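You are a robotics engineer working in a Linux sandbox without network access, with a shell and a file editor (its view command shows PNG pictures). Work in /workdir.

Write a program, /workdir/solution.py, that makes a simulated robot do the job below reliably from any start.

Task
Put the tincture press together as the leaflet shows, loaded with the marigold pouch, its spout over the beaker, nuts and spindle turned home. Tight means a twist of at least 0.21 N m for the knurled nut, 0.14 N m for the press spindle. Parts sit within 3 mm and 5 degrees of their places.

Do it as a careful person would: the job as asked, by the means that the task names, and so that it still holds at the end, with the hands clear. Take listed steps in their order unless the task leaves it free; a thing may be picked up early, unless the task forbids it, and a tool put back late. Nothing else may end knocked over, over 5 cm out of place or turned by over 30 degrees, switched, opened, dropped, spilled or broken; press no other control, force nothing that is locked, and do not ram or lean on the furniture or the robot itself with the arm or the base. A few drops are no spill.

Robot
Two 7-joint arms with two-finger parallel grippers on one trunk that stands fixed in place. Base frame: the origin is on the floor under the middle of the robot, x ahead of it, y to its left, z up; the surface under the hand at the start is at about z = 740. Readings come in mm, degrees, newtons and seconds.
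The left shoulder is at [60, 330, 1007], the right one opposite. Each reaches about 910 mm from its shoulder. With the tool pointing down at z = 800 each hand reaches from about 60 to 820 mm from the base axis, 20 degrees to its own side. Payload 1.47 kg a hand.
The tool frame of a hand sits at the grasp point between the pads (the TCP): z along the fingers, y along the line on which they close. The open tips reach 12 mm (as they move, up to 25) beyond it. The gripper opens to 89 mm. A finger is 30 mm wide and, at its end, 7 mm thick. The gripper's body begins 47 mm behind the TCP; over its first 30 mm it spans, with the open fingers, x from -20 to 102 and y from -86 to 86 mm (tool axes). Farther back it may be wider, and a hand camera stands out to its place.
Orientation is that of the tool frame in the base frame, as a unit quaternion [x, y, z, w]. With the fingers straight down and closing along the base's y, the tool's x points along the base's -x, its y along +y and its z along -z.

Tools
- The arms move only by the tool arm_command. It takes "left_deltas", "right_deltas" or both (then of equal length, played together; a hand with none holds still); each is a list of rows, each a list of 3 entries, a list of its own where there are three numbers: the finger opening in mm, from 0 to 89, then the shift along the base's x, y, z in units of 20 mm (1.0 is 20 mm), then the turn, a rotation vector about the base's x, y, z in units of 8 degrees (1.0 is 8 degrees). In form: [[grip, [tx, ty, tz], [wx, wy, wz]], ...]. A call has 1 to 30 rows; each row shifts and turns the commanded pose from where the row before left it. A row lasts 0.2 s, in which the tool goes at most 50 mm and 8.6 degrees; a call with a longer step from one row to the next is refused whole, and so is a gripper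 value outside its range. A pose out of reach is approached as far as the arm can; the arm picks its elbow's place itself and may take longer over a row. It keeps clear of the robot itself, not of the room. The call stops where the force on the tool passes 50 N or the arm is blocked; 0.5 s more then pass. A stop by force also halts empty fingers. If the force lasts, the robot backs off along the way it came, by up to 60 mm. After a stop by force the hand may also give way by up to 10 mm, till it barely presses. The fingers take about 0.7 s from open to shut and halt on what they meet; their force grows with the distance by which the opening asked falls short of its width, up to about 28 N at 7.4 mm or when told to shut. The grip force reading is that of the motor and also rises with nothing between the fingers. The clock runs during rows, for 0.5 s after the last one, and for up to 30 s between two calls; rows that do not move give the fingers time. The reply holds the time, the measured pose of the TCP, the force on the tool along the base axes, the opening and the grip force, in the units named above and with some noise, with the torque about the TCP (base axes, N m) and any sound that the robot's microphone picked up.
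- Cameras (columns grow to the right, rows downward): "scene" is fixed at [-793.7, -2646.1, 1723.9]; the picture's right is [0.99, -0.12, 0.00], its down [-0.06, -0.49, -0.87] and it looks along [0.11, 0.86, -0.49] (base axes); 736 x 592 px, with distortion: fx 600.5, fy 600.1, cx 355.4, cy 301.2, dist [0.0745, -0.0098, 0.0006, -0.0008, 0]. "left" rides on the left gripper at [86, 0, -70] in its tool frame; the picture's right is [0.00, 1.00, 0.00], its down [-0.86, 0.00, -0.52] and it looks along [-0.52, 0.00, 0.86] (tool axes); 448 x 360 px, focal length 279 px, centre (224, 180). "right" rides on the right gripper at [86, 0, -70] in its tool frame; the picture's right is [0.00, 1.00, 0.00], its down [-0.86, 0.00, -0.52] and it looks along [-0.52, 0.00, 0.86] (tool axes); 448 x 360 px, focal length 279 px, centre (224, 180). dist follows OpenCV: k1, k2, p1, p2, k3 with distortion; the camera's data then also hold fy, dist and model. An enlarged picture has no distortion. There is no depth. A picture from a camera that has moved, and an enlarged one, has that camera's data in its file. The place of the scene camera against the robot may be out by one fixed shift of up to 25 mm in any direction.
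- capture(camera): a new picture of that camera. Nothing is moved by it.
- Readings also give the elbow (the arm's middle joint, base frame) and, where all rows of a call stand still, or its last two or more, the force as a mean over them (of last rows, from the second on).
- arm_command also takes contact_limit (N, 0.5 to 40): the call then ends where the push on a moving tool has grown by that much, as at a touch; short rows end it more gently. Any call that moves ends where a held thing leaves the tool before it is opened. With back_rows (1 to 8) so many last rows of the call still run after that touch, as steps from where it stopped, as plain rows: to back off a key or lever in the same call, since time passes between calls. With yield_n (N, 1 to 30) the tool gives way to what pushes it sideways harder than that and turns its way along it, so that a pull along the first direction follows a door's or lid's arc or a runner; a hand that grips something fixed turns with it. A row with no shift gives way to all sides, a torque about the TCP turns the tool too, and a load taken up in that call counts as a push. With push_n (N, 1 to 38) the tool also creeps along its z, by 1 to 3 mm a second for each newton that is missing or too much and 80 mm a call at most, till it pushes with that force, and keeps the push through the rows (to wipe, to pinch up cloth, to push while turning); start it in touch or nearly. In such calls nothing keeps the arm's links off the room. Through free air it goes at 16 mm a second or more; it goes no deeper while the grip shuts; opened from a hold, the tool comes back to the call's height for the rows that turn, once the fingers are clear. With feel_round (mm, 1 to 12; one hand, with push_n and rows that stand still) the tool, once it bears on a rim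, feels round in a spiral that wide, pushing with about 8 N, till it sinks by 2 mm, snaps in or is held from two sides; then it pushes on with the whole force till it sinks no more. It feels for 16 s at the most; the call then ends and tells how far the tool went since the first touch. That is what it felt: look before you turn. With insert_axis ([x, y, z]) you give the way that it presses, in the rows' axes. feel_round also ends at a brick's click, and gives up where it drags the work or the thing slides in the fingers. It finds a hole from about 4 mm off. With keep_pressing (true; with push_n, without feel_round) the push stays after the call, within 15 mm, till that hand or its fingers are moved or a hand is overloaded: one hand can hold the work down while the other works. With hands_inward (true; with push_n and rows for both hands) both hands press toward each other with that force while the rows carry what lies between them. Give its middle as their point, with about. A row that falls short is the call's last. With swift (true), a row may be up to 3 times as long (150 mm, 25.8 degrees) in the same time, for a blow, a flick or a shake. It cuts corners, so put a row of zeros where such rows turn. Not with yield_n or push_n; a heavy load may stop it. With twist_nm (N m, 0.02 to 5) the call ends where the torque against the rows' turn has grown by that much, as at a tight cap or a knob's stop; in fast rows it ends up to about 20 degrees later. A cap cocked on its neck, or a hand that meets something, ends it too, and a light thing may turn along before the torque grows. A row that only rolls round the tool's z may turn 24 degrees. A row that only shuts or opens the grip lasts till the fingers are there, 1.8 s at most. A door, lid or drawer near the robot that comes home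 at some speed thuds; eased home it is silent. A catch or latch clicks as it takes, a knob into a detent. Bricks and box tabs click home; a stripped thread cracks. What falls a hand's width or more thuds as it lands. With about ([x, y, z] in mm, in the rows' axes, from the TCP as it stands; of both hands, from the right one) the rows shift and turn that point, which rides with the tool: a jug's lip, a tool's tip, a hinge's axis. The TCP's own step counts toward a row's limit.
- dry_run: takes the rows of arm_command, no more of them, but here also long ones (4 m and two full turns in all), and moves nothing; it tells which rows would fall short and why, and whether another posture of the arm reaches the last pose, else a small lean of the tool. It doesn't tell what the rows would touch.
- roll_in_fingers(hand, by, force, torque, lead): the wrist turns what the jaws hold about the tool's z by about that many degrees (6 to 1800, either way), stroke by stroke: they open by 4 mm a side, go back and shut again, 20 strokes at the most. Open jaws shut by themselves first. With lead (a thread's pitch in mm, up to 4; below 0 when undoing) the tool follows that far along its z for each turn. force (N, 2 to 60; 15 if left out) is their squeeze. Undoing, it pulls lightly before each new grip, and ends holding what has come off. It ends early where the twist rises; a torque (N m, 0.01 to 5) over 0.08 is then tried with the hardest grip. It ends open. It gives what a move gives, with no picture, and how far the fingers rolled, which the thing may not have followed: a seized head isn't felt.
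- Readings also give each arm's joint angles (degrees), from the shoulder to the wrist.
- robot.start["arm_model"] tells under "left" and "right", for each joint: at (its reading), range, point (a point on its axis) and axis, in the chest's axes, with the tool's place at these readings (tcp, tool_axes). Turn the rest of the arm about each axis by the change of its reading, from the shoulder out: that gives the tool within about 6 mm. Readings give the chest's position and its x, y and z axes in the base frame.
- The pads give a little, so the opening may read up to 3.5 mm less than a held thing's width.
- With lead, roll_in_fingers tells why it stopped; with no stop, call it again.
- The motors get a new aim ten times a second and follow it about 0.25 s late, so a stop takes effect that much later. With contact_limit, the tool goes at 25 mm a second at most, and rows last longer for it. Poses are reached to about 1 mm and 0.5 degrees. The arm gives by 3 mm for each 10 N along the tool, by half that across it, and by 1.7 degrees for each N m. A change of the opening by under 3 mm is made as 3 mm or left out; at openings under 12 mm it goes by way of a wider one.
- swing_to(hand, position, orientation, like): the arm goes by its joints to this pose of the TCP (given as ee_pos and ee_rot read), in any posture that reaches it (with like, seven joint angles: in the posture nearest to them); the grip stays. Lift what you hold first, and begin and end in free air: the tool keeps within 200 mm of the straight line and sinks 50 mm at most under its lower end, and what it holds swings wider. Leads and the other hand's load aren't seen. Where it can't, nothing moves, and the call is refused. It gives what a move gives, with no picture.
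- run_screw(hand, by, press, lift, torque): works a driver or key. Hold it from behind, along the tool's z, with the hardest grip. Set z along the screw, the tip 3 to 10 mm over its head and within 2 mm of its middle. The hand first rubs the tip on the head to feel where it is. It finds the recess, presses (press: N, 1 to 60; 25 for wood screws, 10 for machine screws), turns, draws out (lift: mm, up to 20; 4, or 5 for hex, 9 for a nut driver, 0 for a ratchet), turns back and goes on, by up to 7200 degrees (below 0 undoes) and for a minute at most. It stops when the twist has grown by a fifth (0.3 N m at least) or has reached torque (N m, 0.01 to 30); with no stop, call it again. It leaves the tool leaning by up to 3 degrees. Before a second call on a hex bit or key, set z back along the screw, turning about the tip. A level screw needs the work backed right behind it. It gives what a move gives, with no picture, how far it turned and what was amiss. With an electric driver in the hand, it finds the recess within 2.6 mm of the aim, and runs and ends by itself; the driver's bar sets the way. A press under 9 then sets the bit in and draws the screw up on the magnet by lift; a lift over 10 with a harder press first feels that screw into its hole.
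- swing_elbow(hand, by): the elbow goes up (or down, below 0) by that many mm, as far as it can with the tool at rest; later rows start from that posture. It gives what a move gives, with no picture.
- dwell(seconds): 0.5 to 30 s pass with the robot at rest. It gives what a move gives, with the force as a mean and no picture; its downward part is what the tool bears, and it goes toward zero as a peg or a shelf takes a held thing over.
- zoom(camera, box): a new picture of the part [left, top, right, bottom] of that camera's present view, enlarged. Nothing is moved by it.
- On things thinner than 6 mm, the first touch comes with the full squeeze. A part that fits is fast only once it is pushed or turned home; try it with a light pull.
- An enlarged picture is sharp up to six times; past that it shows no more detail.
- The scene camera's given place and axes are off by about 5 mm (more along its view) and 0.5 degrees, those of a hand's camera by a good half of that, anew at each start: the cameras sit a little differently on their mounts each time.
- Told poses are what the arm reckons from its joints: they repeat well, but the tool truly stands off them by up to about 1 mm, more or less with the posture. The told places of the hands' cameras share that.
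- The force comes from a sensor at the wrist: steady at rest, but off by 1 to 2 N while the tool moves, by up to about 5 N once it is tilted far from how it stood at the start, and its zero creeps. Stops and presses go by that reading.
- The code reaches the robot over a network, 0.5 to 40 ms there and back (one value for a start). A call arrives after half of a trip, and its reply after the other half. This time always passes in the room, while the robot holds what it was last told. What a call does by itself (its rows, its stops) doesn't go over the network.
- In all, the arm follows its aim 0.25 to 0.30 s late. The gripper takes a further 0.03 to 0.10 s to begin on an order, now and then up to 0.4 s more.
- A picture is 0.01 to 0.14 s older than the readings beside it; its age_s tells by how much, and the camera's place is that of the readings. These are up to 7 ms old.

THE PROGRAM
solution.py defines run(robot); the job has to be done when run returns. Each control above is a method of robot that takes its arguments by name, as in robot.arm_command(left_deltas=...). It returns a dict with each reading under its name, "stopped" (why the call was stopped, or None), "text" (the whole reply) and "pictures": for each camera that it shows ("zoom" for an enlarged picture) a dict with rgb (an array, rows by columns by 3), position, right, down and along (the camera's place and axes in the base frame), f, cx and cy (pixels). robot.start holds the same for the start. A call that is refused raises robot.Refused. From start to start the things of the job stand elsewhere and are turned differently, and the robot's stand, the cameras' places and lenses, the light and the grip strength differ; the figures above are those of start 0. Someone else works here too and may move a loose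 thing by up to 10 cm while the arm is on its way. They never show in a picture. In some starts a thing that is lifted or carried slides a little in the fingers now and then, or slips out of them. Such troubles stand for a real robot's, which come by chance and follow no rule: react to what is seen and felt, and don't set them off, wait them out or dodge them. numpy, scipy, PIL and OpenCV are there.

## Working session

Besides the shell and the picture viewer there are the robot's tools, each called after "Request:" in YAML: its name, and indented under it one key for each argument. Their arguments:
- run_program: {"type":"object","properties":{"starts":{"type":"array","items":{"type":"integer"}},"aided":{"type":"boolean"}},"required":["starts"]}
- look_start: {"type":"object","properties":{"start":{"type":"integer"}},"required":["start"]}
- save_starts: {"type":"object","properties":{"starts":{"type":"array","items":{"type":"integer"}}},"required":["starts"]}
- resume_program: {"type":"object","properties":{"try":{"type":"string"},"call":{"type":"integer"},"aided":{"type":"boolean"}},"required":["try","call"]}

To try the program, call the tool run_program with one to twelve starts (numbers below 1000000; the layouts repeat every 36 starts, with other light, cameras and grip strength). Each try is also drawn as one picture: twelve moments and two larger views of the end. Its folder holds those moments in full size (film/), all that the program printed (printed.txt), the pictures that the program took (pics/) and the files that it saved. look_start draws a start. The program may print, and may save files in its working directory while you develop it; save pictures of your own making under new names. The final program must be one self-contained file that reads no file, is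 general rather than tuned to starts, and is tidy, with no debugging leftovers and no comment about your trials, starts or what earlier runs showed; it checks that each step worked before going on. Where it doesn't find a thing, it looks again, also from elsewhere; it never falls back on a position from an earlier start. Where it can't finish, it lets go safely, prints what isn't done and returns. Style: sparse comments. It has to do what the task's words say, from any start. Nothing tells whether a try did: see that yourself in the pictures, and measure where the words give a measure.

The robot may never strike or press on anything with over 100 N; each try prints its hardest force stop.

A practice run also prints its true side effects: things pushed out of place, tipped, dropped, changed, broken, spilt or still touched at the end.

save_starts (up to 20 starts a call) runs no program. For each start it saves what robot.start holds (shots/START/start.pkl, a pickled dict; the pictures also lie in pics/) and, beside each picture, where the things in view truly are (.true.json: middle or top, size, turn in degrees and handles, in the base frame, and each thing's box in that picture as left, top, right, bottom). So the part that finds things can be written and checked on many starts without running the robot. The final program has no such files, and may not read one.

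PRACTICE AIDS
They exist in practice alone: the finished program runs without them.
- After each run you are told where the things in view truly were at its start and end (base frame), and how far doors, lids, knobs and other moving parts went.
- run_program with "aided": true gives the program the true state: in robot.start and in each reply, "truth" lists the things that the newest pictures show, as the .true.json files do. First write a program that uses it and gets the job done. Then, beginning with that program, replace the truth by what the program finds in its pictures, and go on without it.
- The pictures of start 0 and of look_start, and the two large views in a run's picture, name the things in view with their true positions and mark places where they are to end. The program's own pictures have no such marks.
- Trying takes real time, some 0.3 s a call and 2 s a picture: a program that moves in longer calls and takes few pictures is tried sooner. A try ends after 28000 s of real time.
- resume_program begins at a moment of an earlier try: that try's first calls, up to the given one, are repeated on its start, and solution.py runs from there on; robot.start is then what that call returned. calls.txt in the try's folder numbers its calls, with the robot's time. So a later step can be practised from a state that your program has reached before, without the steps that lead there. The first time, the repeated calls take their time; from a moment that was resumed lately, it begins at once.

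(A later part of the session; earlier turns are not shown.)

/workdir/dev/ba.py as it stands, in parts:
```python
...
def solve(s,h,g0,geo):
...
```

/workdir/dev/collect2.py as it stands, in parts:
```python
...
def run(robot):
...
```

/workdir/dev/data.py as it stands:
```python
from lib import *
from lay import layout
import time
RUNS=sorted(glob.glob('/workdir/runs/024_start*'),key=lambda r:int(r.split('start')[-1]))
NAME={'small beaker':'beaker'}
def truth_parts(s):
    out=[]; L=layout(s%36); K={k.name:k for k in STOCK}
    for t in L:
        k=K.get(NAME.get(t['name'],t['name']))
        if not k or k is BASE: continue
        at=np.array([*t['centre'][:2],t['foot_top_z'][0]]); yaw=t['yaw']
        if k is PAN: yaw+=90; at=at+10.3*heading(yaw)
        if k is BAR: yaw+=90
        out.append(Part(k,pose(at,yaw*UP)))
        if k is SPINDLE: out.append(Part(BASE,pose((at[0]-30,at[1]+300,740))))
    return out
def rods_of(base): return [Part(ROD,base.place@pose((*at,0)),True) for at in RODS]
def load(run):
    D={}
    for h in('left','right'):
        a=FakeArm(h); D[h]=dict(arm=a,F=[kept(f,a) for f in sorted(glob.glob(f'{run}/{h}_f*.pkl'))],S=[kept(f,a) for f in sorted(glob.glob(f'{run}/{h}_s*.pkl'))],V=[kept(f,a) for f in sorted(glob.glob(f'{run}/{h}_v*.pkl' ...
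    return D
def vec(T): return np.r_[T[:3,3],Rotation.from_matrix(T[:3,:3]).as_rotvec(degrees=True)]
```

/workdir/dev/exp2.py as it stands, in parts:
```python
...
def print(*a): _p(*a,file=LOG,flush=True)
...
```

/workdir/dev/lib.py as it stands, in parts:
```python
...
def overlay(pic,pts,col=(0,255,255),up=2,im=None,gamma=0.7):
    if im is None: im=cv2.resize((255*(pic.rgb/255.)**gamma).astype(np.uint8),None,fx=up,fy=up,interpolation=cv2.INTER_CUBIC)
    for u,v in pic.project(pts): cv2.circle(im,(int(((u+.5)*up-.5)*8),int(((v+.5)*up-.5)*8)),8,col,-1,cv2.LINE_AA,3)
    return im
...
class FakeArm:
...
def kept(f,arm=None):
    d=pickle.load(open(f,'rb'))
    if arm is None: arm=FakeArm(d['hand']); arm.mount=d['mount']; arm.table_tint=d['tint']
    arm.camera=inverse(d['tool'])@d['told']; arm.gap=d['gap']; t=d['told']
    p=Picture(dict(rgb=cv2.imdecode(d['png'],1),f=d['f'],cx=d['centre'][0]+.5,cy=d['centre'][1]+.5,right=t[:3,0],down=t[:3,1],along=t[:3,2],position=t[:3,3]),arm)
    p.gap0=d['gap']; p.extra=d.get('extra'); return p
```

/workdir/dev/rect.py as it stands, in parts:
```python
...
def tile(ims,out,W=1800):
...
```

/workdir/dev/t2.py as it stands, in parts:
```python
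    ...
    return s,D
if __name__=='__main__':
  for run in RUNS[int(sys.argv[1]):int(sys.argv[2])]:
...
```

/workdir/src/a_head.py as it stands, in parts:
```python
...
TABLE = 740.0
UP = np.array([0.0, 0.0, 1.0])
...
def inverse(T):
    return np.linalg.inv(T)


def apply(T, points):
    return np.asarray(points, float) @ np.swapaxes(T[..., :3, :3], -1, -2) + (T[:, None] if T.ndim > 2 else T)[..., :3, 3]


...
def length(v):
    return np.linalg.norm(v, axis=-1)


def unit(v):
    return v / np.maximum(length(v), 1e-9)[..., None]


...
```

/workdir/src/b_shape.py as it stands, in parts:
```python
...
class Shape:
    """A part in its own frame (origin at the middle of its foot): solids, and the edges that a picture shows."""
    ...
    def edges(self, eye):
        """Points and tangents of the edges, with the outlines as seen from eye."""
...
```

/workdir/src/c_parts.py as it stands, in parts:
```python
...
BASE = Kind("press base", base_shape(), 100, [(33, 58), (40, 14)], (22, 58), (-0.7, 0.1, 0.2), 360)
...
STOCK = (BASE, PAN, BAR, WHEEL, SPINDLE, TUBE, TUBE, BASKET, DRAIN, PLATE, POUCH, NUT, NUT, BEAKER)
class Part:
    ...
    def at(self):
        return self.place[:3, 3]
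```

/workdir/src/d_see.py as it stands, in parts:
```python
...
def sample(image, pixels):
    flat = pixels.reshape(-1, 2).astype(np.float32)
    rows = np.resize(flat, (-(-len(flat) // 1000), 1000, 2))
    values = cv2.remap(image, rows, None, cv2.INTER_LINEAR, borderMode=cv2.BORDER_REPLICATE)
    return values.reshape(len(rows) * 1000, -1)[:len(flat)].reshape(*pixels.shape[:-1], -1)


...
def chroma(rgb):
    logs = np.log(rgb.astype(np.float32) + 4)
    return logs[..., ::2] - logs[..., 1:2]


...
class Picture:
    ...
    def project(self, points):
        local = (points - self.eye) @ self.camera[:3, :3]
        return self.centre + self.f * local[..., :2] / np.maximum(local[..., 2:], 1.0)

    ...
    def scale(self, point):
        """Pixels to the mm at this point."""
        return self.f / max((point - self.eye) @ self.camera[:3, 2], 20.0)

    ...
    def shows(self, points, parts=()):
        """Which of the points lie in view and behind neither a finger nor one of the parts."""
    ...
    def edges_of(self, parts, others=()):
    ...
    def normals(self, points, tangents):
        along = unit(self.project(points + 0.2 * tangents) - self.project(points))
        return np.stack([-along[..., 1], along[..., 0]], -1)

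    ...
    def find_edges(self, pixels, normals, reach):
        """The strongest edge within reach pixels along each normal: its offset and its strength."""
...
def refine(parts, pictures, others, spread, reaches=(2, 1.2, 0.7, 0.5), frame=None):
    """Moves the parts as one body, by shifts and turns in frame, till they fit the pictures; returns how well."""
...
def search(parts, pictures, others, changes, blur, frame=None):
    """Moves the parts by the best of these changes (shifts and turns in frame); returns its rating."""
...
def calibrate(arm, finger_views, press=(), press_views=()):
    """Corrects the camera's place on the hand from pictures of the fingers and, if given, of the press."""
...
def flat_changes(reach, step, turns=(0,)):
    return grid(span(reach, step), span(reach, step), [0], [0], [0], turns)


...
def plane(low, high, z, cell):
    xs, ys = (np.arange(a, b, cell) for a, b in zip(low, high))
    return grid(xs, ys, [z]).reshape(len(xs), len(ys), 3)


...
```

Request:
run_program:
  starts: [37,39,41,45,49,50]
  aided: true

```text
start 37: the program ran to its end; ended at 167 s after 175 calls; force stops 0; side effects: none; picture: runs/025_start37/film.png
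truly, at the start (base frame, mm): small beaker middle [348.0, -122.0, 759.0], turned -150.0 degrees; juice pan middle [431.0, 224.0, 750.0], turned 171.0 degrees; drain plate middle [575.0, 252.0, 746.0], turned 139.0 degrees; press basket middle [714.0, 319.0, 771.0], turned 5.0 degrees; marigold pouch middle [531.0, 372.0, 761.0], turned -127.0 degrees; pressing plate middle [625.0, 135.0, 752.0], turned 141.0 degrees; spacer tube middle [588.0, -205.0, 804.0], turned -90.0 degrees; spacer tube middle [588.0, -260.0, 804.0], turned -90.0 degrees; crossbar middle [652.0, -461.0, 752.0], turned 96.0 degrees; handwheel middle [469.0, -267.0, 750.0], turned 157.0 degrees; knurled nut middle [633.0, -272.0, 748.0], turned 154.0 degrees; knurled nut middle [404.0, -20.0, 748.0], turned -82.0 degrees; press spindle middle [588.0, -330.0, 802.0], turned -90.0 degrees; press base middle [526.0, -30.0, 846.0], turned -90.0 degrees
truly, at the end (base frame, mm): small beaker middle [348.0, -122.0, 759.0], turned -150.0 degrees; juice pan middle [431.0, 224.0, 750.0], turned 171.0 degrees; drain plate middle [575.0, 252.0, 746.0], turned 139.0 degrees; press basket middle [714.0, 319.0, 771.0], turned 5.0 degrees; marigold pouch middle [531.0, 372.0, 761.0], turned -127.0 degrees; pressing plate middle [625.0, 135.0, 752.0], turned 141.0 degrees; spacer tube middle [588.0, -205.0, 804.0], turned -90.0 degrees; spacer tube middle [588.0, -260.0, 804.0], turned -90.0 degrees; crossbar middle [652.0, -461.0, 752.0], turned 96.0 degrees; handwheel middle [469.0, -267.0, 750.0], turned 157.0 degrees; knurled nut middle [404.0, -20.0, 748.0], turned -82.0 degrees; press spindle middle [588.0, -330.0, 802.0], turned -90.0 degrees

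start 39: the program ran to its end; ended at 178 s after 173 calls; force stops 0; side effects: none; picture: runs/025_start39/film.png
truly, at the start (base frame, mm): small beaker middle [606.0, -188.0, 759.0], turned -94.0 degrees; juice pan middle [584.0, 227.0, 750.0], turned 91.0 degrees; drain plate middle [713.0, 330.0, 746.0], turned -107.0 degrees; press basket middle [729.0, 165.0, 771.0], turned 117.0 degrees; marigold pouch middle [798.0, 357.0, 761.0], turned -138.0 degrees; pressing plate middle [453.0, 45.0, 752.0], turned -172.0 degrees; spacer tube middle [688.0, -205.0, 804.0], turned -90.0 degrees; spacer tube middle [688.0, -260.0, 804.0], turned -90.0 degrees; crossbar middle [779.0, -230.0, 752.0], turned 56.0 degrees; handwheel middle [829.0, -400.0, 750.0], turned 80.0 degrees; knurled nut middle [549.0, -210.0, 748.0], turned 12.0 degrees; knurled nut middle [429.0, -226.0, 748.0], turned -115.0 degrees; press spindle middle [688.0, -330.0, 802.0], turned -90.0 degrees; press base middle [626.0, -30.0, 846.0], turned -90.0 degrees
truly, at the end (base frame, mm): small beaker middle [606.0, -188.0, 759.0], turned -94.0 degrees; juice pan middle [584.0, 227.0, 750.0], turned 91.0 degrees; drain plate middle [713.0, 330.0, 746.0], turned -107.0 degrees; press basket middle [729.0, 165.0, 771.0], turned 117.0 degrees; marigold pouch middle [798.0, 357.0, 761.0], turned -138.0 degrees; pressing plate middle [453.0, 45.0, 752.0], turned -172.0 degrees; spacer tube middle [688.0, -205.0, 804.0], turned -90.0 degrees; spacer tube middle [688.0, -260.0, 804.0], turned -90.0 degrees; crossbar middle [779.0, -230.0, 752.0], turned 56.0 degrees; handwheel middle [829.0, -400.0, 750.0], turned 80.0 degrees; knurled nut middle [549.0, -210.0, 748.0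], turned 12.0 degrees; knurled nut middle [429.0, -226.0, 748.0], turned -115.0 degrees; press spindle middle [688.0, -330.0, 802.0], turned -90.0 degrees

start 41: the program ran to its end; ended at 180 s after 175 calls; force stops 0; side effects: none; picture: runs/025_start41/film.png
truly, at the start (base frame, mm): small beaker middle [541.0, -113.0, 759.0], turned -135.0 degrees; juice pan middle [487.0, 325.0, 750.0], turned -174.0 degrees; drain plate middle [731.0, 176.0, 746.0], turned 134.0 degrees; press basket middle [524.0, 512.0, 771.0], turned 74.0 degrees; marigold pouch middle [631.0, 310.0, 761.0], turned -96.0 degrees; pressing plate middle [412.0, 116.0, 752.0], turned -75.0 degrees; spacer tube middle [638.0, -105.0, 804.0], turned -90.0 degrees; spacer tube middle [638.0, -160.0, 804.0], turned -90.0 degrees; crossbar middle [558.0, -356.0, 752.0], turned -2.0 degrees; handwheel middle [515.0, -255.0, 750.0], turned 123.0 degrees; knurled nut middle [682.0, -99.0, 748.0], turned -53.0 degrees; knurled nut middle [443.0, -90.0, 748.0], turned 10.0 degrees; press spindle middle [638.0, -230.0, 802.0], turned -90.0 degrees; press base middle [576.0, 70.0, 846.0], turned -90.0 degrees
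truly, at the end (base frame, mm): small beaker middle [541.0, -113.0, 759.0], turned -135.0 degrees; juice pan middle [487.0, 325.0, 750.0], turned -174.0 degrees; drain plate middle [731.0, 176.0, 746.0], turned 134.0 degrees; press basket middle [524.0, 512.0, 771.0], turned 74.0 degrees; marigold pouch middle [631.0, 310.0, 761.0], turned -96.0 degrees; pressing plate middle [412.0, 116.0, 752.0], turned -75.0 degrees; spacer tube middle [638.0, -105.0, 804.0], turned -90.0 degrees; spacer tube middle [638.0, -160.0, 804.0], turned -90.0 degrees; crossbar middle [558.0, -356.0, 752.0], turned -2.0 degrees; handwheel middle [515.0, -255.0, 750.0], turned 123.0 degrees; knurled nut middle [682.0, -99.0, 748.0], turned -53.0 degrees; knurled nut middle [443.0, -90.0, 748.0], turned 10.0 degrees; press spindle middle [638.0, -230.0, 802.0], turned -90.0 degrees

start 45: the program ran to its end; ended at 176 s after 175 calls; force stops 0; side effects: none; picture: runs/025_start45/film.png
truly, at the start (base frame, mm): small beaker middle [515.0, -236.0, 759.0], turned 50.0 degrees; juice pan middle [508.0, 398.0, 750.0], turned 52.0 degrees; drain plate middle [741.0, 252.0, 746.0], turned 42.0 degrees; press basket middle [676.0, 475.0, 771.0], turned -167.0 degrees; marigold pouch middle [646.0, 231.0, 761.0], turned -148.0 degrees; pressing plate middle [492.0, 197.0, 752.0], turned -138.0 degrees; spacer tube middle [688.0, -105.0, 804.0], turned -90.0 degrees; spacer tube middle [688.0, -160.0, 804.0], turned -90.0 degrees; crossbar middle [592.0, -227.0, 752.0], turned 89.0 degrees; handwheel middle [773.0, -159.0, 750.0], turned 110.0 degrees; knurled nut middle [532.0, -372.0, 748.0], turned 177.0 degrees; knurled nut middle [517.0, -168.0, 748.0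], turned -158.0 degrees; press spindle middle [688.0, -230.0, 802.0], turned -90.0 degrees; press base middle [626.0, 70.0, 846.0], turned -90.0 degrees; leaflet middle [957.0, 5.0, 873.0], turned -86.0 degrees
truly, at the end (base frame, mm): small beaker middle [515.0, -236.0, 759.0], turned 50.0 degrees; juice pan middle [508.0, 398.0, 750.0], turned 52.0 degrees; drain plate middle [741.0, 252.0, 746.0], turned 42.0 degrees; press basket middle [676.0, 475.0, 771.0], turned -167.0 degrees; marigold pouch middle [646.0, 231.0, 761.0], turned -148.0 degrees; pressing plate middle [492.0, 197.0, 752.0], turned -138.0 degrees; spacer tube middle [688.0, -105.0, 804.0], turned -90.0 degrees; spacer tube middle [688.0, -160.0, 804.0], turned -90.0 degrees; crossbar middle [592.0, -227.0, 752.0], turned 89.0 degrees; handwheel middle [773.0, -159.0, 750.0], turned 110.0 degrees; knurled nut middle [532.0, -372.0, 748.0], turned 177.0 degrees; knurled nut middle [517.0, -168.0, 748.0], turned -158.0 degrees; press spindle middle [688.0, -230.0, 802.0], turned -90.0 degrees

start 49: the program ran to its end; ended at 173 s after 175 calls; force stops 0; side effects: none; picture: runs/025_start49/film.png
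truly, at the start (base frame, mm): small beaker middle [697.0, 188.0, 759.0], turned 163.0 degrees; juice pan middle [394.0, 268.0, 750.0], turned -79.0 degrees; drain plate middle [602.0, 337.0, 746.0], turned 169.0 degrees; press basket middle [594.0, 215.0, 771.0], turned 109.0 degrees; marigold pouch middle [540.0, 448.0, 761.0], turned -113.0 degrees; pressing plate middle [403.0, -13.0, 752.0], turned -20.0 degrees; spacer tube middle [638.0, -155.0, 804.0], turned -90.0 degrees; spacer tube middle [638.0, -210.0, 804.0], turned -90.0 degrees; crossbar middle [512.0, -213.0, 752.0], turned -71.0 degrees; handwheel middle [405.0, -222.0, 750.0], turned 19.0 degrees; knurled nut middle [610.0, -352.0, 748.0], turned -94.0 degrees; knurled nut middle [691.0, -122.0, 748.0], turned -137.0 degrees; press spindle middle [638.0, -280.0, 802.0], turned -90.0 degrees; press base middle [576.0, 20.0, 846.0], turned -90.0 degrees; yarrow jar middle [941.0, -407.0, 805.0], turned -82.0 degrees
truly, at the end (base frame, mm): small beaker middle [697.0, 188.0, 759.0], turned 163.0 degrees; juice pan middle [394.0, 268.0, 750.0], turned -79.0 degrees; drain plate middle [602.0, 337.0, 746.0], turned 169.0 degrees; press basket middle [594.0, 215.0, 771.0], turned 109.0 degrees; marigold pouch middle [540.0, 448.0, 761.0], turned -113.0 degrees; pressing plate middle [403.0, -13.0, 752.0], turned -20.0 degrees; spacer tube middle [638.0, -155.0, 804.0], turned -90.0 degrees; spacer tube middle [638.0, -210.0, 804.0], turned -90.0 degrees; crossbar middle [512.0, -213.0, 752.0], turned -71.0 degrees; handwheel middle [405.0, -222.0, 750.0], turned 19.0 degrees; knurled nut middle [610.0, -352.0, 748.0], turned -94.0 degrees; knurled nut middle [691.0, -122.0, 748.0], turned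 -137.0 degrees; press spindle middle [638.0, -280.0, 802.0], turned -90.0 degrees

start 50: the program ran to its end; ended at 175 s after 175 calls; force stops 0; side effects: none; picture: runs/025_start50/film.png
truly, at the start (base frame, mm): small beaker middle [575.0, -248.0, 759.0], turned -41.0 degrees; juice pan middle [464.0, 257.0, 750.0], turned 167.0 degrees; drain plate middle [747.0, 45.0, 746.0], turned 134.0 degrees; press basket middle [586.0, 404.0, 771.0], turned 70.0 degrees; marigold pouch middle [681.0, 273.0, 761.0], turned 74.0 degrees; pressing plate middle [395.0, -85.0, 752.0], turned 12.0 degrees; spacer tube middle [638.0, -205.0, 804.0], turned -90.0 degrees; spacer tube middle [638.0, -260.0, 804.0], turned -90.0 degrees; crossbar middle [757.0, -233.0, 752.0], turned -92.0 degrees; handwheel middle [451.0, -396.0, 750.0], turned 28.0 degrees; knurled nut middle [492.0, -280.0, 748.0], turned 2.0 degrees; knurled nut middle [571.0, -369.0, 748.0], turned -92.0 degrees; press spindle middle [638.0, -330.0, 802.0], turned -90.0 degrees; press base middle [576.0, -30.0, 846.0], turned -90.0 degrees
truly, at the end (base frame, mm): small beaker middle [575.0, -248.0, 759.0], turned -41.0 degrees; juice pan middle [464.0, 257.0, 750.0], turned 167.0 degrees; drain plate middle [747.0, 45.0, 746.0], turned 134.0 degrees; press basket middle [586.0, 404.0, 771.0], turned 70.0 degrees; marigold pouch middle [681.0, 273.0, 761.0], turned 74.0 degrees; pressing plate middle [395.0, -85.0, 752.0], turned 12.0 degrees; spacer tube middle [638.0, -205.0, 804.0], turned -90.0 degrees; spacer tube middle [638.0, -260.0, 804.0], turned -90.0 degrees; crossbar middle [757.0, -233.0, 752.0], turned -92.0 degrees; handwheel middle [451.0, -396.0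, 750.0], turned 28.0 degrees; knurled nut middle [492.0, -280.0, 748.0], turned 2.0 degrees; knurled nut middle [571.0, -369.0, 748.0], turned -92.0 degrees; press spindle middle [638.0, -330.0, 802.0], turned -90.0 degrees
```

```bash
cd /workdir/dev && cat > data2.py <<'E'
from data import *
RUNS2=sorted(glob.glob('/workdir/runs/025_start*'),key=lambda r:int(r.split('start')[-1]))
def load2(run):
    s=int(run.split('start')[-1]); D=load(run); truth=truth_parts(s); out=[]
    for h in D:
        a=D[h]['arm']; calibrate(a,D[h]['F'])
        base=[t for t in truth if t.kind is BASE][0]; press=[base,*rods_of(base)]
        search(press,D[h]['V'],[],flat_changes(6,1),1.0)
        calibrate(a,D[h]['F'],press,D[h]['V'])
        pts=plane((480,-300),(700,300),TABLE,8).reshape(-1,3)
        vals=[chroma(sample(p.rgb,p.project(pts[p.shows(pts)]))) for p in D[h]['S'] if p.shows(pts).any()]
        a.table_tint=np.median(np.vstack(vals),0)
        groups={}
        for f in sorted(glob.glob(f'{run}/{h}_c*.pkl')): groups.setdefault(f.split('_c')[-1].split('_')[0],[]).append(kept(f,a))
        for g in groups.values():
            c=np.array(g[0].extra['centre']); t=min([t for t in truth if t.kind.name==NAME.get(g[0].extra['name'],g[0].extra['name'])] or [None],key=lambda t:length(t.at[:2]-c[:2]) if t else 0)
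            if t and length(t.at[:2]-c[:2])<15: out.append((t,g,truth))
    return s,D,out
if __name__=='__main__':
    s,D,G=load2(RUNS2[int(sys.argv[1])]); ims=[]
    for t,g,truth in G:
        ag=refine([t],g,truth,(2,2,0,0,0,2*bool(t.kind.period)),(2,1.2,.7,.5))
        print(t.kind.name,ag,t.at)
        for p in g[:3:2]: ims.append(overlay(p,p.edges_of([t],truth)[0],up=1))
    tile(ims[:12],'/tmp/a.png'); tile(ims[12:],'/tmp/b.png')
E
python data2.py 0
```

```text
juice pan 0.5959595959595959 [428.38 212.85 740.  ]
drain plate 0.3483606557377049 [574.87 252.   740.  ]
press basket 0.6065292096219931 [714.05 318.5  740.  ]
marigold pouch 0.4053333333333333 [530.21 371.05 740.  ]
pressing plate 0.6390845070422535 [624.41 134.31 740.  ]
beaker 0.46353322528363045 [ 347.48 -122.17  740.  ]
knurled nut 0.6112956810631229 [ 632.24 -273.89  740.  ]
knurled nut 0.45182724252491696 [402.85 -21.29 740.  ]
press spindle 0.4509283819628647 [ 586.88 -330.34  744.  ]
spacer tube 0.6150943396226415 [ 587.15 -206.63  748.  ]
spacer tube 0.6856060606060606 [ 587.14 -261.13  748.  ]
crossbar 0.861878453038674 [ 650.58 -461.66  740.  ]
handwheel 0.5492371705963939 [ 468.35 -267.79  740.  ]
```

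View /tmp/a.png

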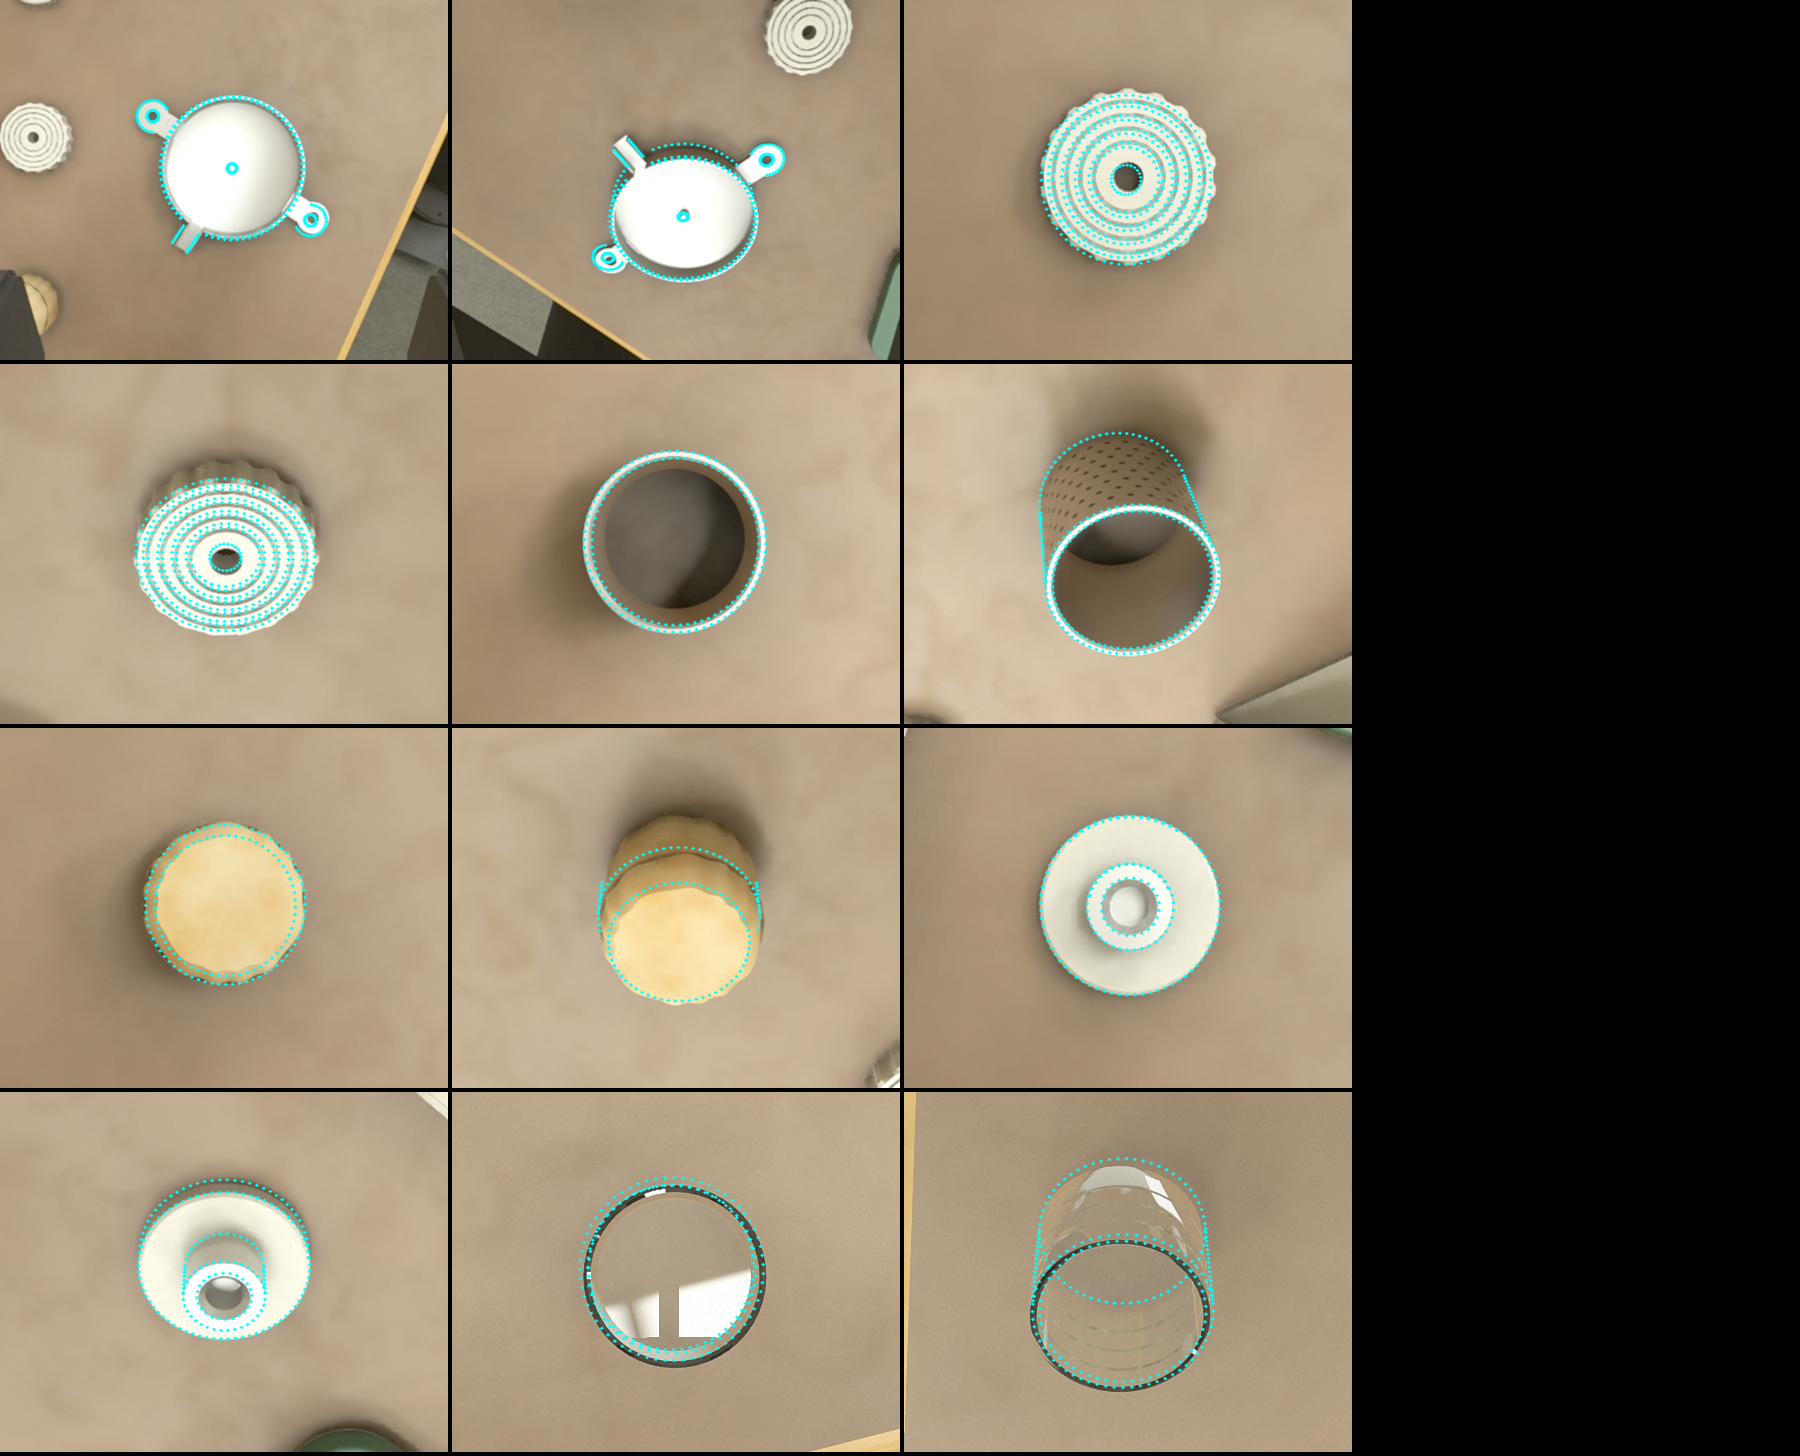

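View /tmp/b.png

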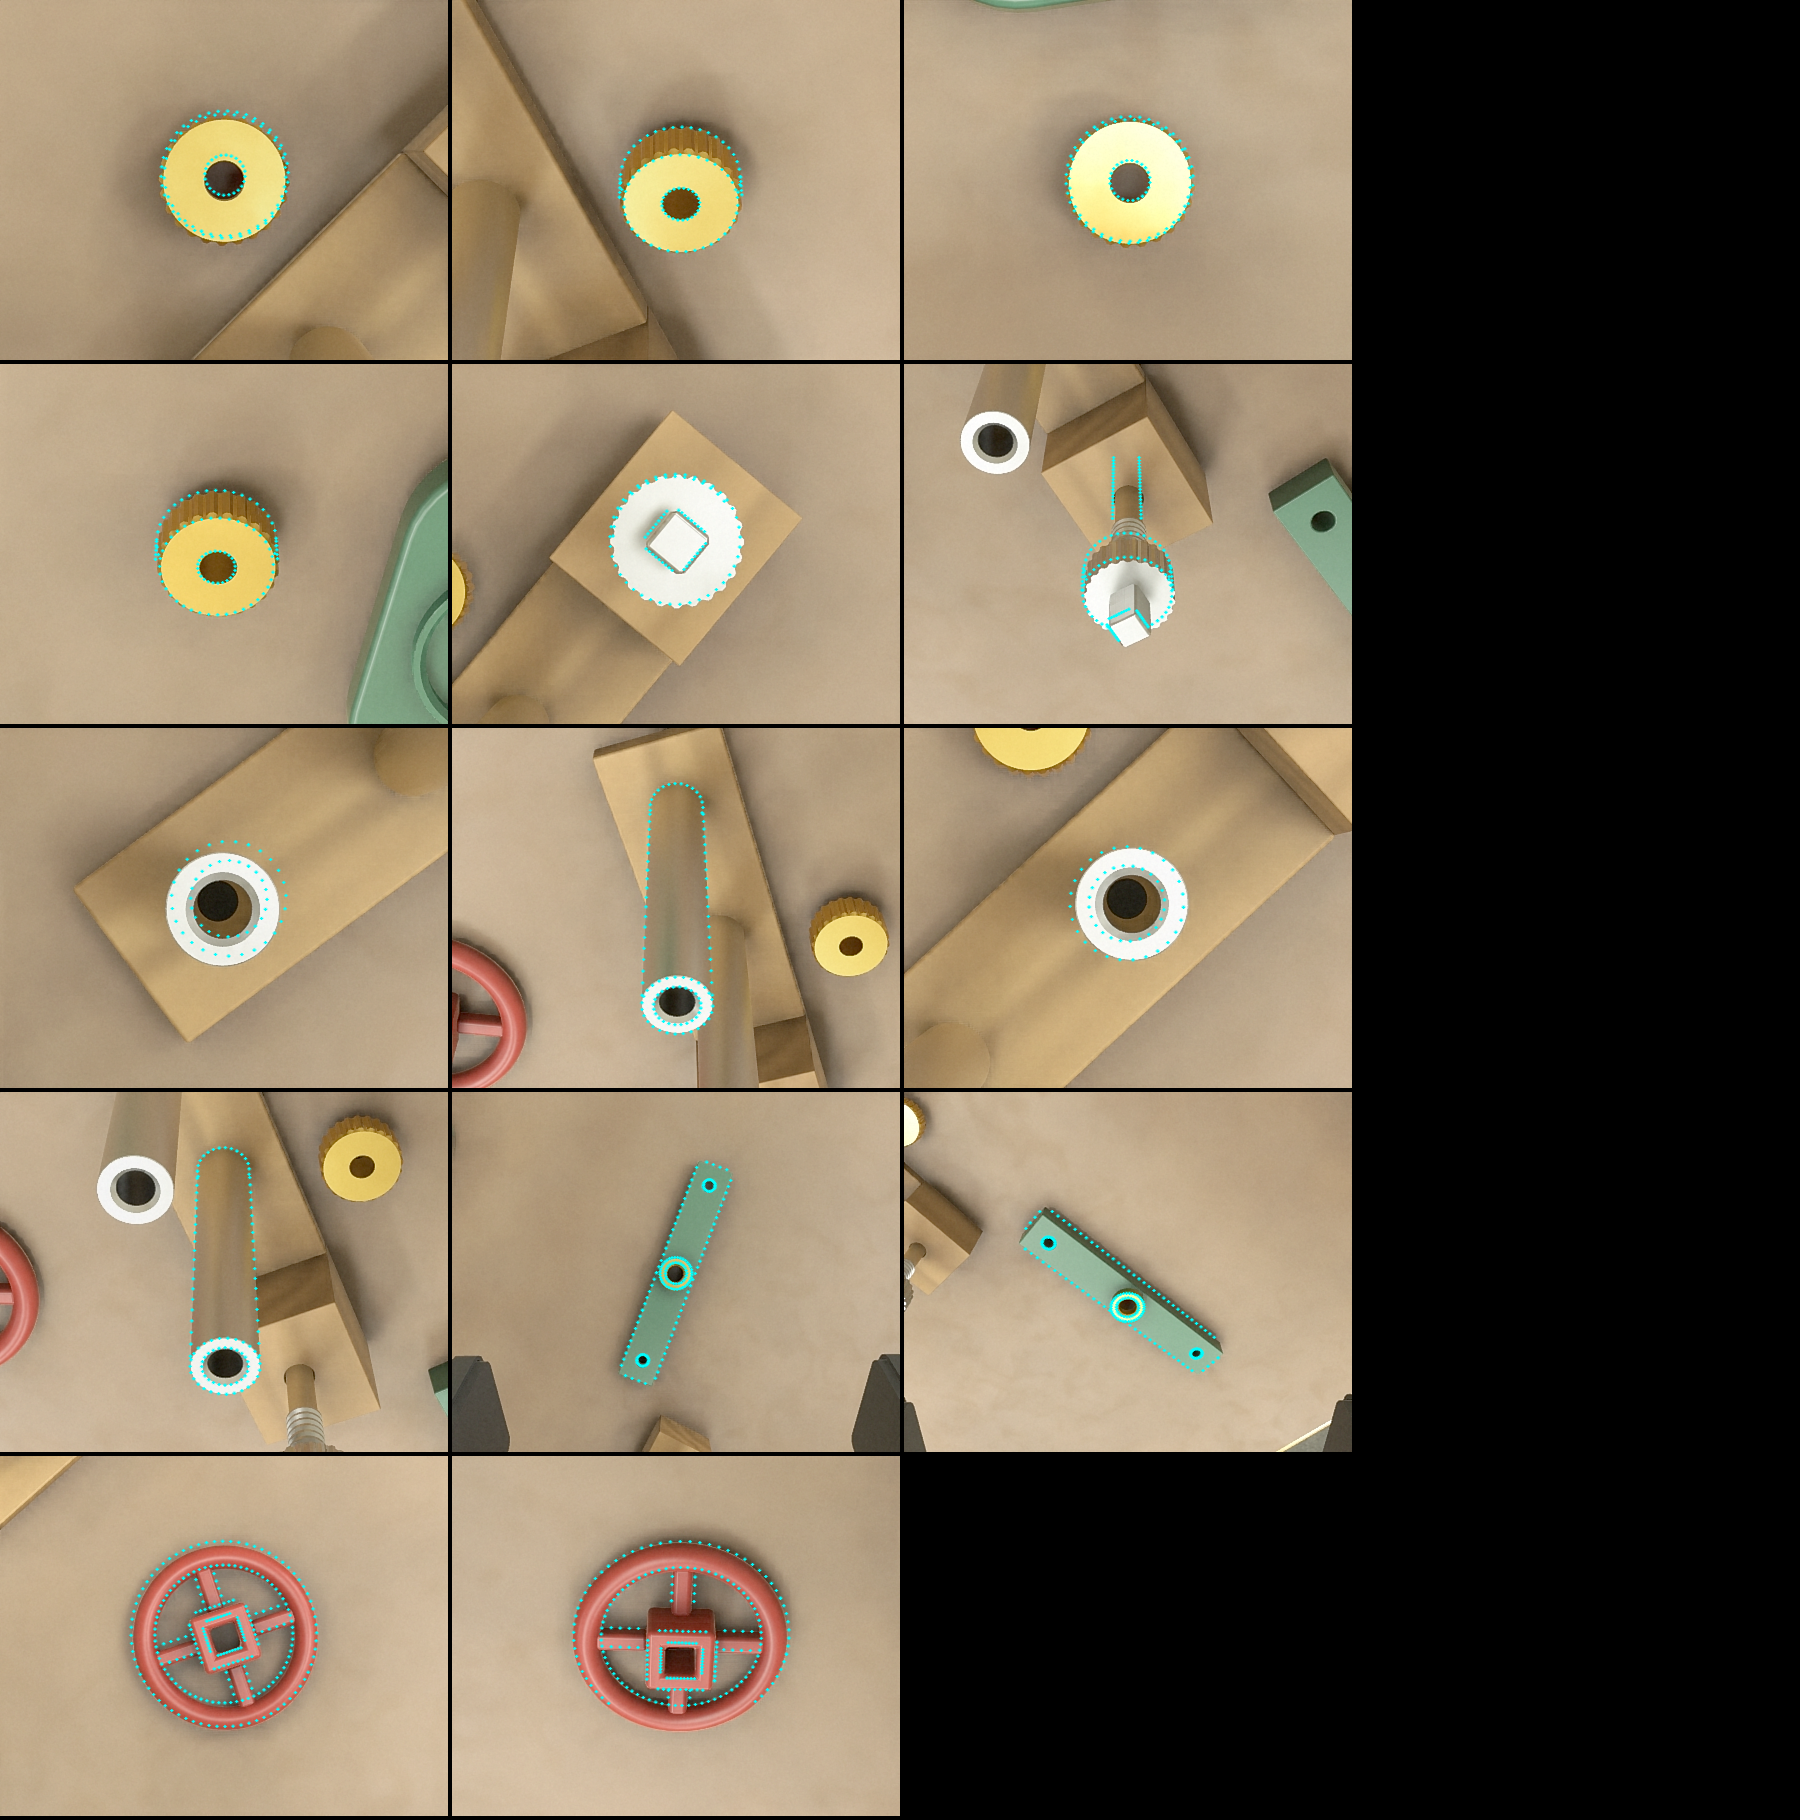

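```bash
cd /workdir/dev && cat > curves.py <<'E'
from data2 import *
import os
def gather():
    out=[]
    for run in RUNS2:
        s,D,G=load2(run)
        for t,g,truth in G:
            for p in g: out.append((t.kind.name,t.place.copy(),p.rgb,p.f,p.centre,p.told,p.arm.mount,p.arm.camera,p.arm.table_tint,[(o.kind.name,o.place.copy()) for o in truth if o is not t]))
    pickle.dump(out,open('/tmp/closeups.pkl','wb'))
if not os.path.exists('/tmp/closeups.pkl'): gather()
K={k.name:k for k in STOCK}
def closeups(name):
    for n,place,rgb,f,c,t,mount,cam,tint,others in pickle.load(open('/tmp/closeups.pkl','rb')):
        if n==name:
            a=FakeArm(); a.mount=mount; a.camera=cam; a.table_tint=tint
            yield Part(K[n],place),Picture(dict(rgb=rgb,f=f,cx=c[0]+.5,cy=c[1]+.5,right=t[:3,0],down=t[:3,1],along=t[:3,2],position=t[:3,3]),a),[Part(K[m],pl) for m,pl in others]
def report(items,kind,reach=1.0,fit=True):
    R={}; ags=[]
    for t,p,others in items:
        if fit: ags.append(refine([t],[p],others,(2,2,0,0,0,2*bool(kind.period)),(2.5,1.5,1,.7,.5)))
        eye=apply(inverse(t.place),p.eye); sh=t.shape
        curves=[(f'curve {i} r{length(c[0][:,:2]-c[0][:,:2].mean(0)).mean():.1f} mid{c[0].mean(0).round(1)}',c) for i,c in enumerate(sh.curves)]
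        for i,sd in enumerate(sh.sides):
            s2=Shape(); s2.sides=[sd]; curves.append((f'side {i} {sd[0].mean(0).round(1)}',s2.edges(eye)))
        for i,w in enumerate(sh.walls):
            s2=Shape(); s2.walls=[w]
            if length(eye[:2]-w[:2])>1.6*w[2]: curves.append((f'wall {i} {w}',s2.edges(eye)))
        for tag,(P,T) in curves:
            out=unit(P*(1,1,0)) if tag.startswith('wall') else np.cross(T,UP)
            P=apply(t.place,P); T=T@t.place[:3,:3].T; out=out@t.place[:3,:3].T
            v=p.shows(P,[t,*others])
            if v.sum()<3: continue
            P,T,out=P[v],T[v],out[v]; px=p.project(P); n=p.normals(P,T); sc=p.scale(P.mean(0))
            off,st=p.find_edges(px,n,max(2,reach*sc))
            J=np.stack([((p.project(P+.1*d)-px)*n).sum(1)/.1/sc for d in (out,UP)],1)
            R.setdefault(tag,[]).append(np.c_[off/sc,st,J])
    print(kind.name,len(ags),'agree',np.round([np.min(ags),np.mean(ags)],2) if ags else '')
    for tag,v in R.items():
        v=np.vstack(v); m,st,J=v[:,0],v[:,1],v[:,2:]; x=np.zeros(2); cl=st**2/(st**2+.12**2)
        for sg in (.8,.5,.35,.25,.2,.2,.2):
            w=cl/(1+((m-J@x)/sg)**2)**2; x=np.linalg.solve(J.T@(J*w[:,None])+np.eye(2)*.5,J.T@(w*m))
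        print(f'   {tag:50s} n{len(v):5d} dout {x[0]:+.2f} dz {x[1]:+.2f} strength {np.median(st):.2f} in {np.mean((abs(m-J@x)<.25)&(cl>.3)):.2f}')
if __name__=='__main__':
    for k in dict.fromkeys(STOCK[1:]):
        if len(sys.argv)==1 or any(a in k.name for a in sys.argv[1:]): report(closeups(k.name),k)
E
python curves.py
```

```text
juice pan 18 agree [0.6  0.85]
   curve 0 r52.4 mid[ 3.1 -0.  20. ]                  n 1224 dout -0.06 dz +0.05 strength 3.28 in 0.74
   curve 1 r50.9 mid[ 3.  0. 20.]                     n 1224 dout -0.41 dz -0.36 strength 3.31 in 0.54
   curve 3 r3.5 mid[ 0.  0. 12.]                      n  432 dout +0.55 dz -0.62 strength 1.54 in 0.69
   curve 4 r10.8 mid[ 0.  76.5  5. ]                  n  450 dout +0.09 dz -0.01 strength 3.35 in 0.93
   curve 5 r4.5 mid[-0. 72.  5.]                      n  432 dout -0.18 dz +0.09 strength 4.34 in 0.80
   curve 6 r4.2 mid[-63.5   6.5  12. ]                n  197 dout -0.05 dz -0.03 strength 3.31 in 0.72
   curve 7 r10.8 mid[  0.  -76.5   5. ]               n  450 dout +0.11 dz +0.02 strength 3.15 in 0.81
   curve 8 r4.5 mid[ -0. -72.   5.]                   n  432 dout -0.23 dz +0.10 strength 4.24 in 0.75
   curve 9 r4.2 mid[-63.5  -6.5  12. ]                n  197 dout +0.07 dz +0.07 strength 3.16 in 0.84
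   curve 2 r52.4 mid[ 3.1 -0.   0. ]                  n  311 dout -0.27 dz +0.10 strength 0.55 in 0.16
crossbar 18 agree [0.78 0.93]
   curve 0 r12.0 mid[-0.  0. 24.]                     n  648 dout -0.03 dz -0.07 strength 3.25 in 0.99
   curve 1 r8.0 mid[-0.  0. 24.]                      n  432 dout -0.24 dz +0.49 strength 3.75 in 0.80
   curve 2 r4.5 mid[-0. 72. 16.]                      n  432 dout +0.14 dz +0.17 strength 4.25 in 0.85
   curve 3 r4.5 mid[ -0. -72.  16.]                   n  432 dout +0.15 dz +0.14 strength 3.97 in 0.85
   side 0 [14.  0.  0.]                               n  590 dout -0.33 dz -0.20 strength 1.06 in 0.69
   side 1 [ 0. 88.  0.]                               n   72 dout -0.09 dz -0.29 strength 0.75 in 0.61
   side 2 [-14.  -0.   0.]                            n  588 dout -0.24 dz -0.41 strength 0.80 in 0.67
   side 3 [  0. -88.   0.]                            n   72 dout -0.15 dz -0.16 strength 0.96 in 0.50
handwheel 17 agree [0.48 0.75]
   curve 0 r39.0 mid[0. 0. 5.]                        n 1140 dout -0.14 dz +0.15 strength 1.47 in 0.70
   curve 1 r29.0 mid[-0. -0.  5.]                     n 1224 dout +0.08 dz -0.22 strength 1.23 in 0.65
   curve 2 r4.4 mid[12.  0. 20.]                      n  153 dout +0.05 dz +0.01 strength 1.20 in 0.61
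   curve 3 r4.4 mid[ 0. 12. 20.]                      n  153 dout +0.02 dz -0.60 strength 1.27 in 0.66
   curve 4 r4.4 mid[-12.   0.  20.]                   n  153 dout -0.01 dz -1.03 strength 1.11 in 0.60
   curve 5 r4.4 mid[ -0. -12.  20.]                   n  153 dout -0.01 dz +0.05 strength 1.21 in 0.62
   curve 6 r2.7 mid[ 7.3  0.  20. ]                   n  153 dout -0.07 dz +0.21 strength 1.31 in 0.39
   curve 7 r2.7 mid[ 0.   7.3 20. ]                   n  153 dout +0.04 dz -0.04 strength 1.62 in 0.50
   curve 8 r2.7 mid[-7.3  0.  20. ]                   n  153 dout -0.31 dz -0.53 strength 1.62 in 0.60
   curve 9 r2.7 mid[-0.  -7.3 20. ]                   n  153 dout +0.01 dz +0.09 strength 1.03 in 0.57
   curve 10 r3.2 mid[20.5 -4.   5. ]                  n   67 dout -0.12 dz -0.21 strength 1.05 in 0.60
   curve 11 r3.2 mid[20.5  4.   5. ]                  n   67 dout +0.38 dz +0.43 strength 1.01 in 0.69
   curve 12 r3.2 mid[ 4.  20.5  5. ]                  n   58 dout -0.17 dz -0.27 strength 1.11 in 0.48
   curve 13 r3.2 mid[-4.  20.5  5. ]                  n   58 dout +0.52 dz +0.22 strength 1.05 in 0.67
   curve 14 r3.2 mid[-20.5   4.    5. ]               n   56 dout -0.09 dz +0.07 strength 1.15 in 0.80
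   curve 15 r3.2 mid[-20.5  -4.    5. ]               n   56 dout +0.26 dz -0.12 strength 1.01 in 0.23
   curve 16 r3.2 mid[ -4.  -20.5   5. ]               n   63 dout -0.09 dz +0.16 strength 1.05 in 0.75
   curve 17 r3.2 mid[  4.  -20.5   5. ]               n   64 dout +0.14 dz -0.48 strength 1.06 in 0.31
press spindle 18 agree [0.56 0.68]
   curve 0 r13.7 mid[-0.  0. 99.]                     n  698 dout +0.01 dz -0.14 strength 2.56 in 0.56
   curve 1 r13.7 mid[-0.  0. 85.]                     n  387 dout +0.22 dz +0.79 strength 1.86 in 0.55
   curve 2 r1.9 mid[  5.   0. 115.]                   n  108 dout -0.01 dz -0.10 strength 2.98 in 1.00
   curve 3 r1.9 mid[  0.   5. 115.]                   n  162 dout +0.03 dz +0.43 strength 0.77 in 0.48
   curve 4 r1.9 mid[ -5.   0. 115.]                   n  162 dout -0.05 dz +1.21 strength 3.26 in 0.90
   curve 5 r1.9 mid[ -0.  -5. 115.]                   n  162 dout +0.05 dz -0.22 strength 3.07 in 0.60
   wall 0 (0, 0, 14, 86, 98)                          n  144 dout +0.01 dz +0.00 strength 2.19 in 0.71
   wall 1 (0, 0, 5, 5, 55)                            n  444 dout -0.07 dz +0.00 strength 0.72 in 0.40
spacer tube 36 agree [0.31 0.91]
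   curve 0 r9.0 mid[ -0.   0. 112.]                   n  972 dout -0.09 dz +0.01 strength 3.12 in 0.97
   curve 1 r6.0 mid[  0.   0. 112.]                   n  864 dout -0.17 dz +0.22 strength 2.70 in 0.97
   curve 2 r9.0 mid[-0.  0.  0.]                      n  377 dout +0.01 dz -0.07 strength 0.75 in 0.81
   wall 0 (0, 0, 9, 6, 108)                           n  952 dout -0.01 dz -0.00 strength 1.46 in 0.95
press basket 18 agree [0.65 0.8 ]
   curve 0 r29.0 mid[-0. -0. 62.]                     n 1296 dout +0.13 dz +0.55 strength 2.59 in 0.98
   curve 1 r26.7 mid[-0.  0. 62.]                     n 1296 dout +0.12 dz -0.34 strength 3.19 in 0.79
   curve 2 r29.0 mid[-0. -0.  0.]                     n  422 dout +0.04 dz +0.47 strength 0.49 in 0.72
   wall 0 (0, 0, 29, 4, 58)                           n  480 dout +0.16 dz -0.00 strength 1.01 in 0.72
drain plate 18 agree [0.34 0.88]
   curve 0 r25.0 mid[ 0.  0. 12.]                     n 1296 dout -0.02 dz +0.08 strength 2.68 in 0.72
   curve 1 r4.4 mid[ 0.  0. 12.]                      n  432 dout -0.02 dz +0.03 strength 4.72 in 0.86
   curve 2 r9.7 mid[ 0.  0. 12.]                      n  522 dout -0.11 dz -0.04 strength 1.86 in 0.89
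   curve 3 r11.0 mid[-0. -0. 12.]                     n  594 dout -0.07 dz -0.03 strength 1.92 in 0.89
   curve 4 r13.7 mid[-0.  0. 12.]                     n  738 dout -0.09 dz -0.03 strength 1.94 in 0.88
   curve 5 r15.0 mid[ 0. -0. 12.]                     n  810 dout -0.07 dz -0.03 strength 1.95 in 0.89
   curve 6 r17.7 mid[ 0.  0. 12.]                     n  954 dout -0.08 dz -0.03 strength 1.96 in 0.88
   curve 7 r19.0 mid[ 0. -0. 12.]                     n 1026 dout -0.06 dz -0.02 strength 1.95 in 0.88
   curve 8 r21.7 mid[-0. -0. 12.]                     n 1170 dout -0.06 dz -0.05 strength 1.98 in 0.89
   curve 9 r23.0 mid[ 0.  0. 12.]                     n 1242 dout -0.05 dz -0.03 strength 1.98 in 0.88
pressing plate 18 agree [0.62 0.74]
   curve 0 r26.0 mid[-0.  0.  8.]                     n 1296 dout +0.04 dz -0.14 strength 2.81 in 0.89
   curve 1 r26.0 mid[-0.  0.  0.]                     n  501 dout -0.04 dz +1.00 strength 1.27 in 0.45
   curve 2 r12.0 mid[-0.  0. 24.]                     n  648 dout -0.21 dz +0.72 strength 1.56 in 0.88
   curve 3 r8.0 mid[-0.  0. 24.]                      n  432 dout -0.32 dz +0.85 strength 2.92 in 0.90
   curve 4 r12.0 mid[-0.  0.  8.]                     n  326 dout +0.01 dz +0.76 strength 0.54 in 0.81
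   wall 0 (0, 0, 12, 9, 23)                           n  168 dout -0.04 dz -0.00 strength 0.72 in 0.73
marigold pouch 18 agree [0.38 0.52]
   curve 0 r24.3 mid[-0.  0. 28.]                     n  946 dout +0.04 dz +0.16 strength 1.56 in 0.53
   curve 1 r20.5 mid[-0.  0. 42.]                     n 1098 dout -0.18 dz +0.12 strength 1.02 in 0.31
   wall 0 (0, 0, 24.3, 12, 30)                        n  198 dout -0.10 dz +0.00 strength 1.36 in 0.63
knurled nut 36 agree [0.75 0.87]
   curve 0 r13.0 mid[-0. -0. 16.]                     n 1404 dout +0.07 dz -0.03 strength 3.94 in 1.00
   curve 1 r4.3 mid[ 0. -0. 16.]                      n  864 dout -0.03 dz -0.00 strength 6.01 in 1.00
   curve 2 r14.0 mid[-0.  0.  5.]                     n 1097 dout -0.38 dz -0.39 strength 1.92 in 0.59
   wall 0 (0, 0, 14, 6, 14)                           n  240 dout -0.02 dz +0.00 strength 1.57 in 0.99
beaker 18 agree [0.47 0.73]
   curve 0 r21.0 mid[ 0. -0. 38.]                     n 1134 dout -0.03 dz -0.21 strength 3.37 in 0.75
   curve 1 r19.3 mid[-0. -0. 38.]                     n 1026 dout +0.16 dz -0.20 strength 3.47 in 0.79
   curve 2 r21.0 mid[ 0. -0.  0.]                     n 1134 dout -0.07 dz +0.74 strength 0.45 in 0.52
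   wall 0 (0, 0, 21, 2, 36)                           n  408 dout -0.03 dz +0.00 strength 0.85 in 0.70
```

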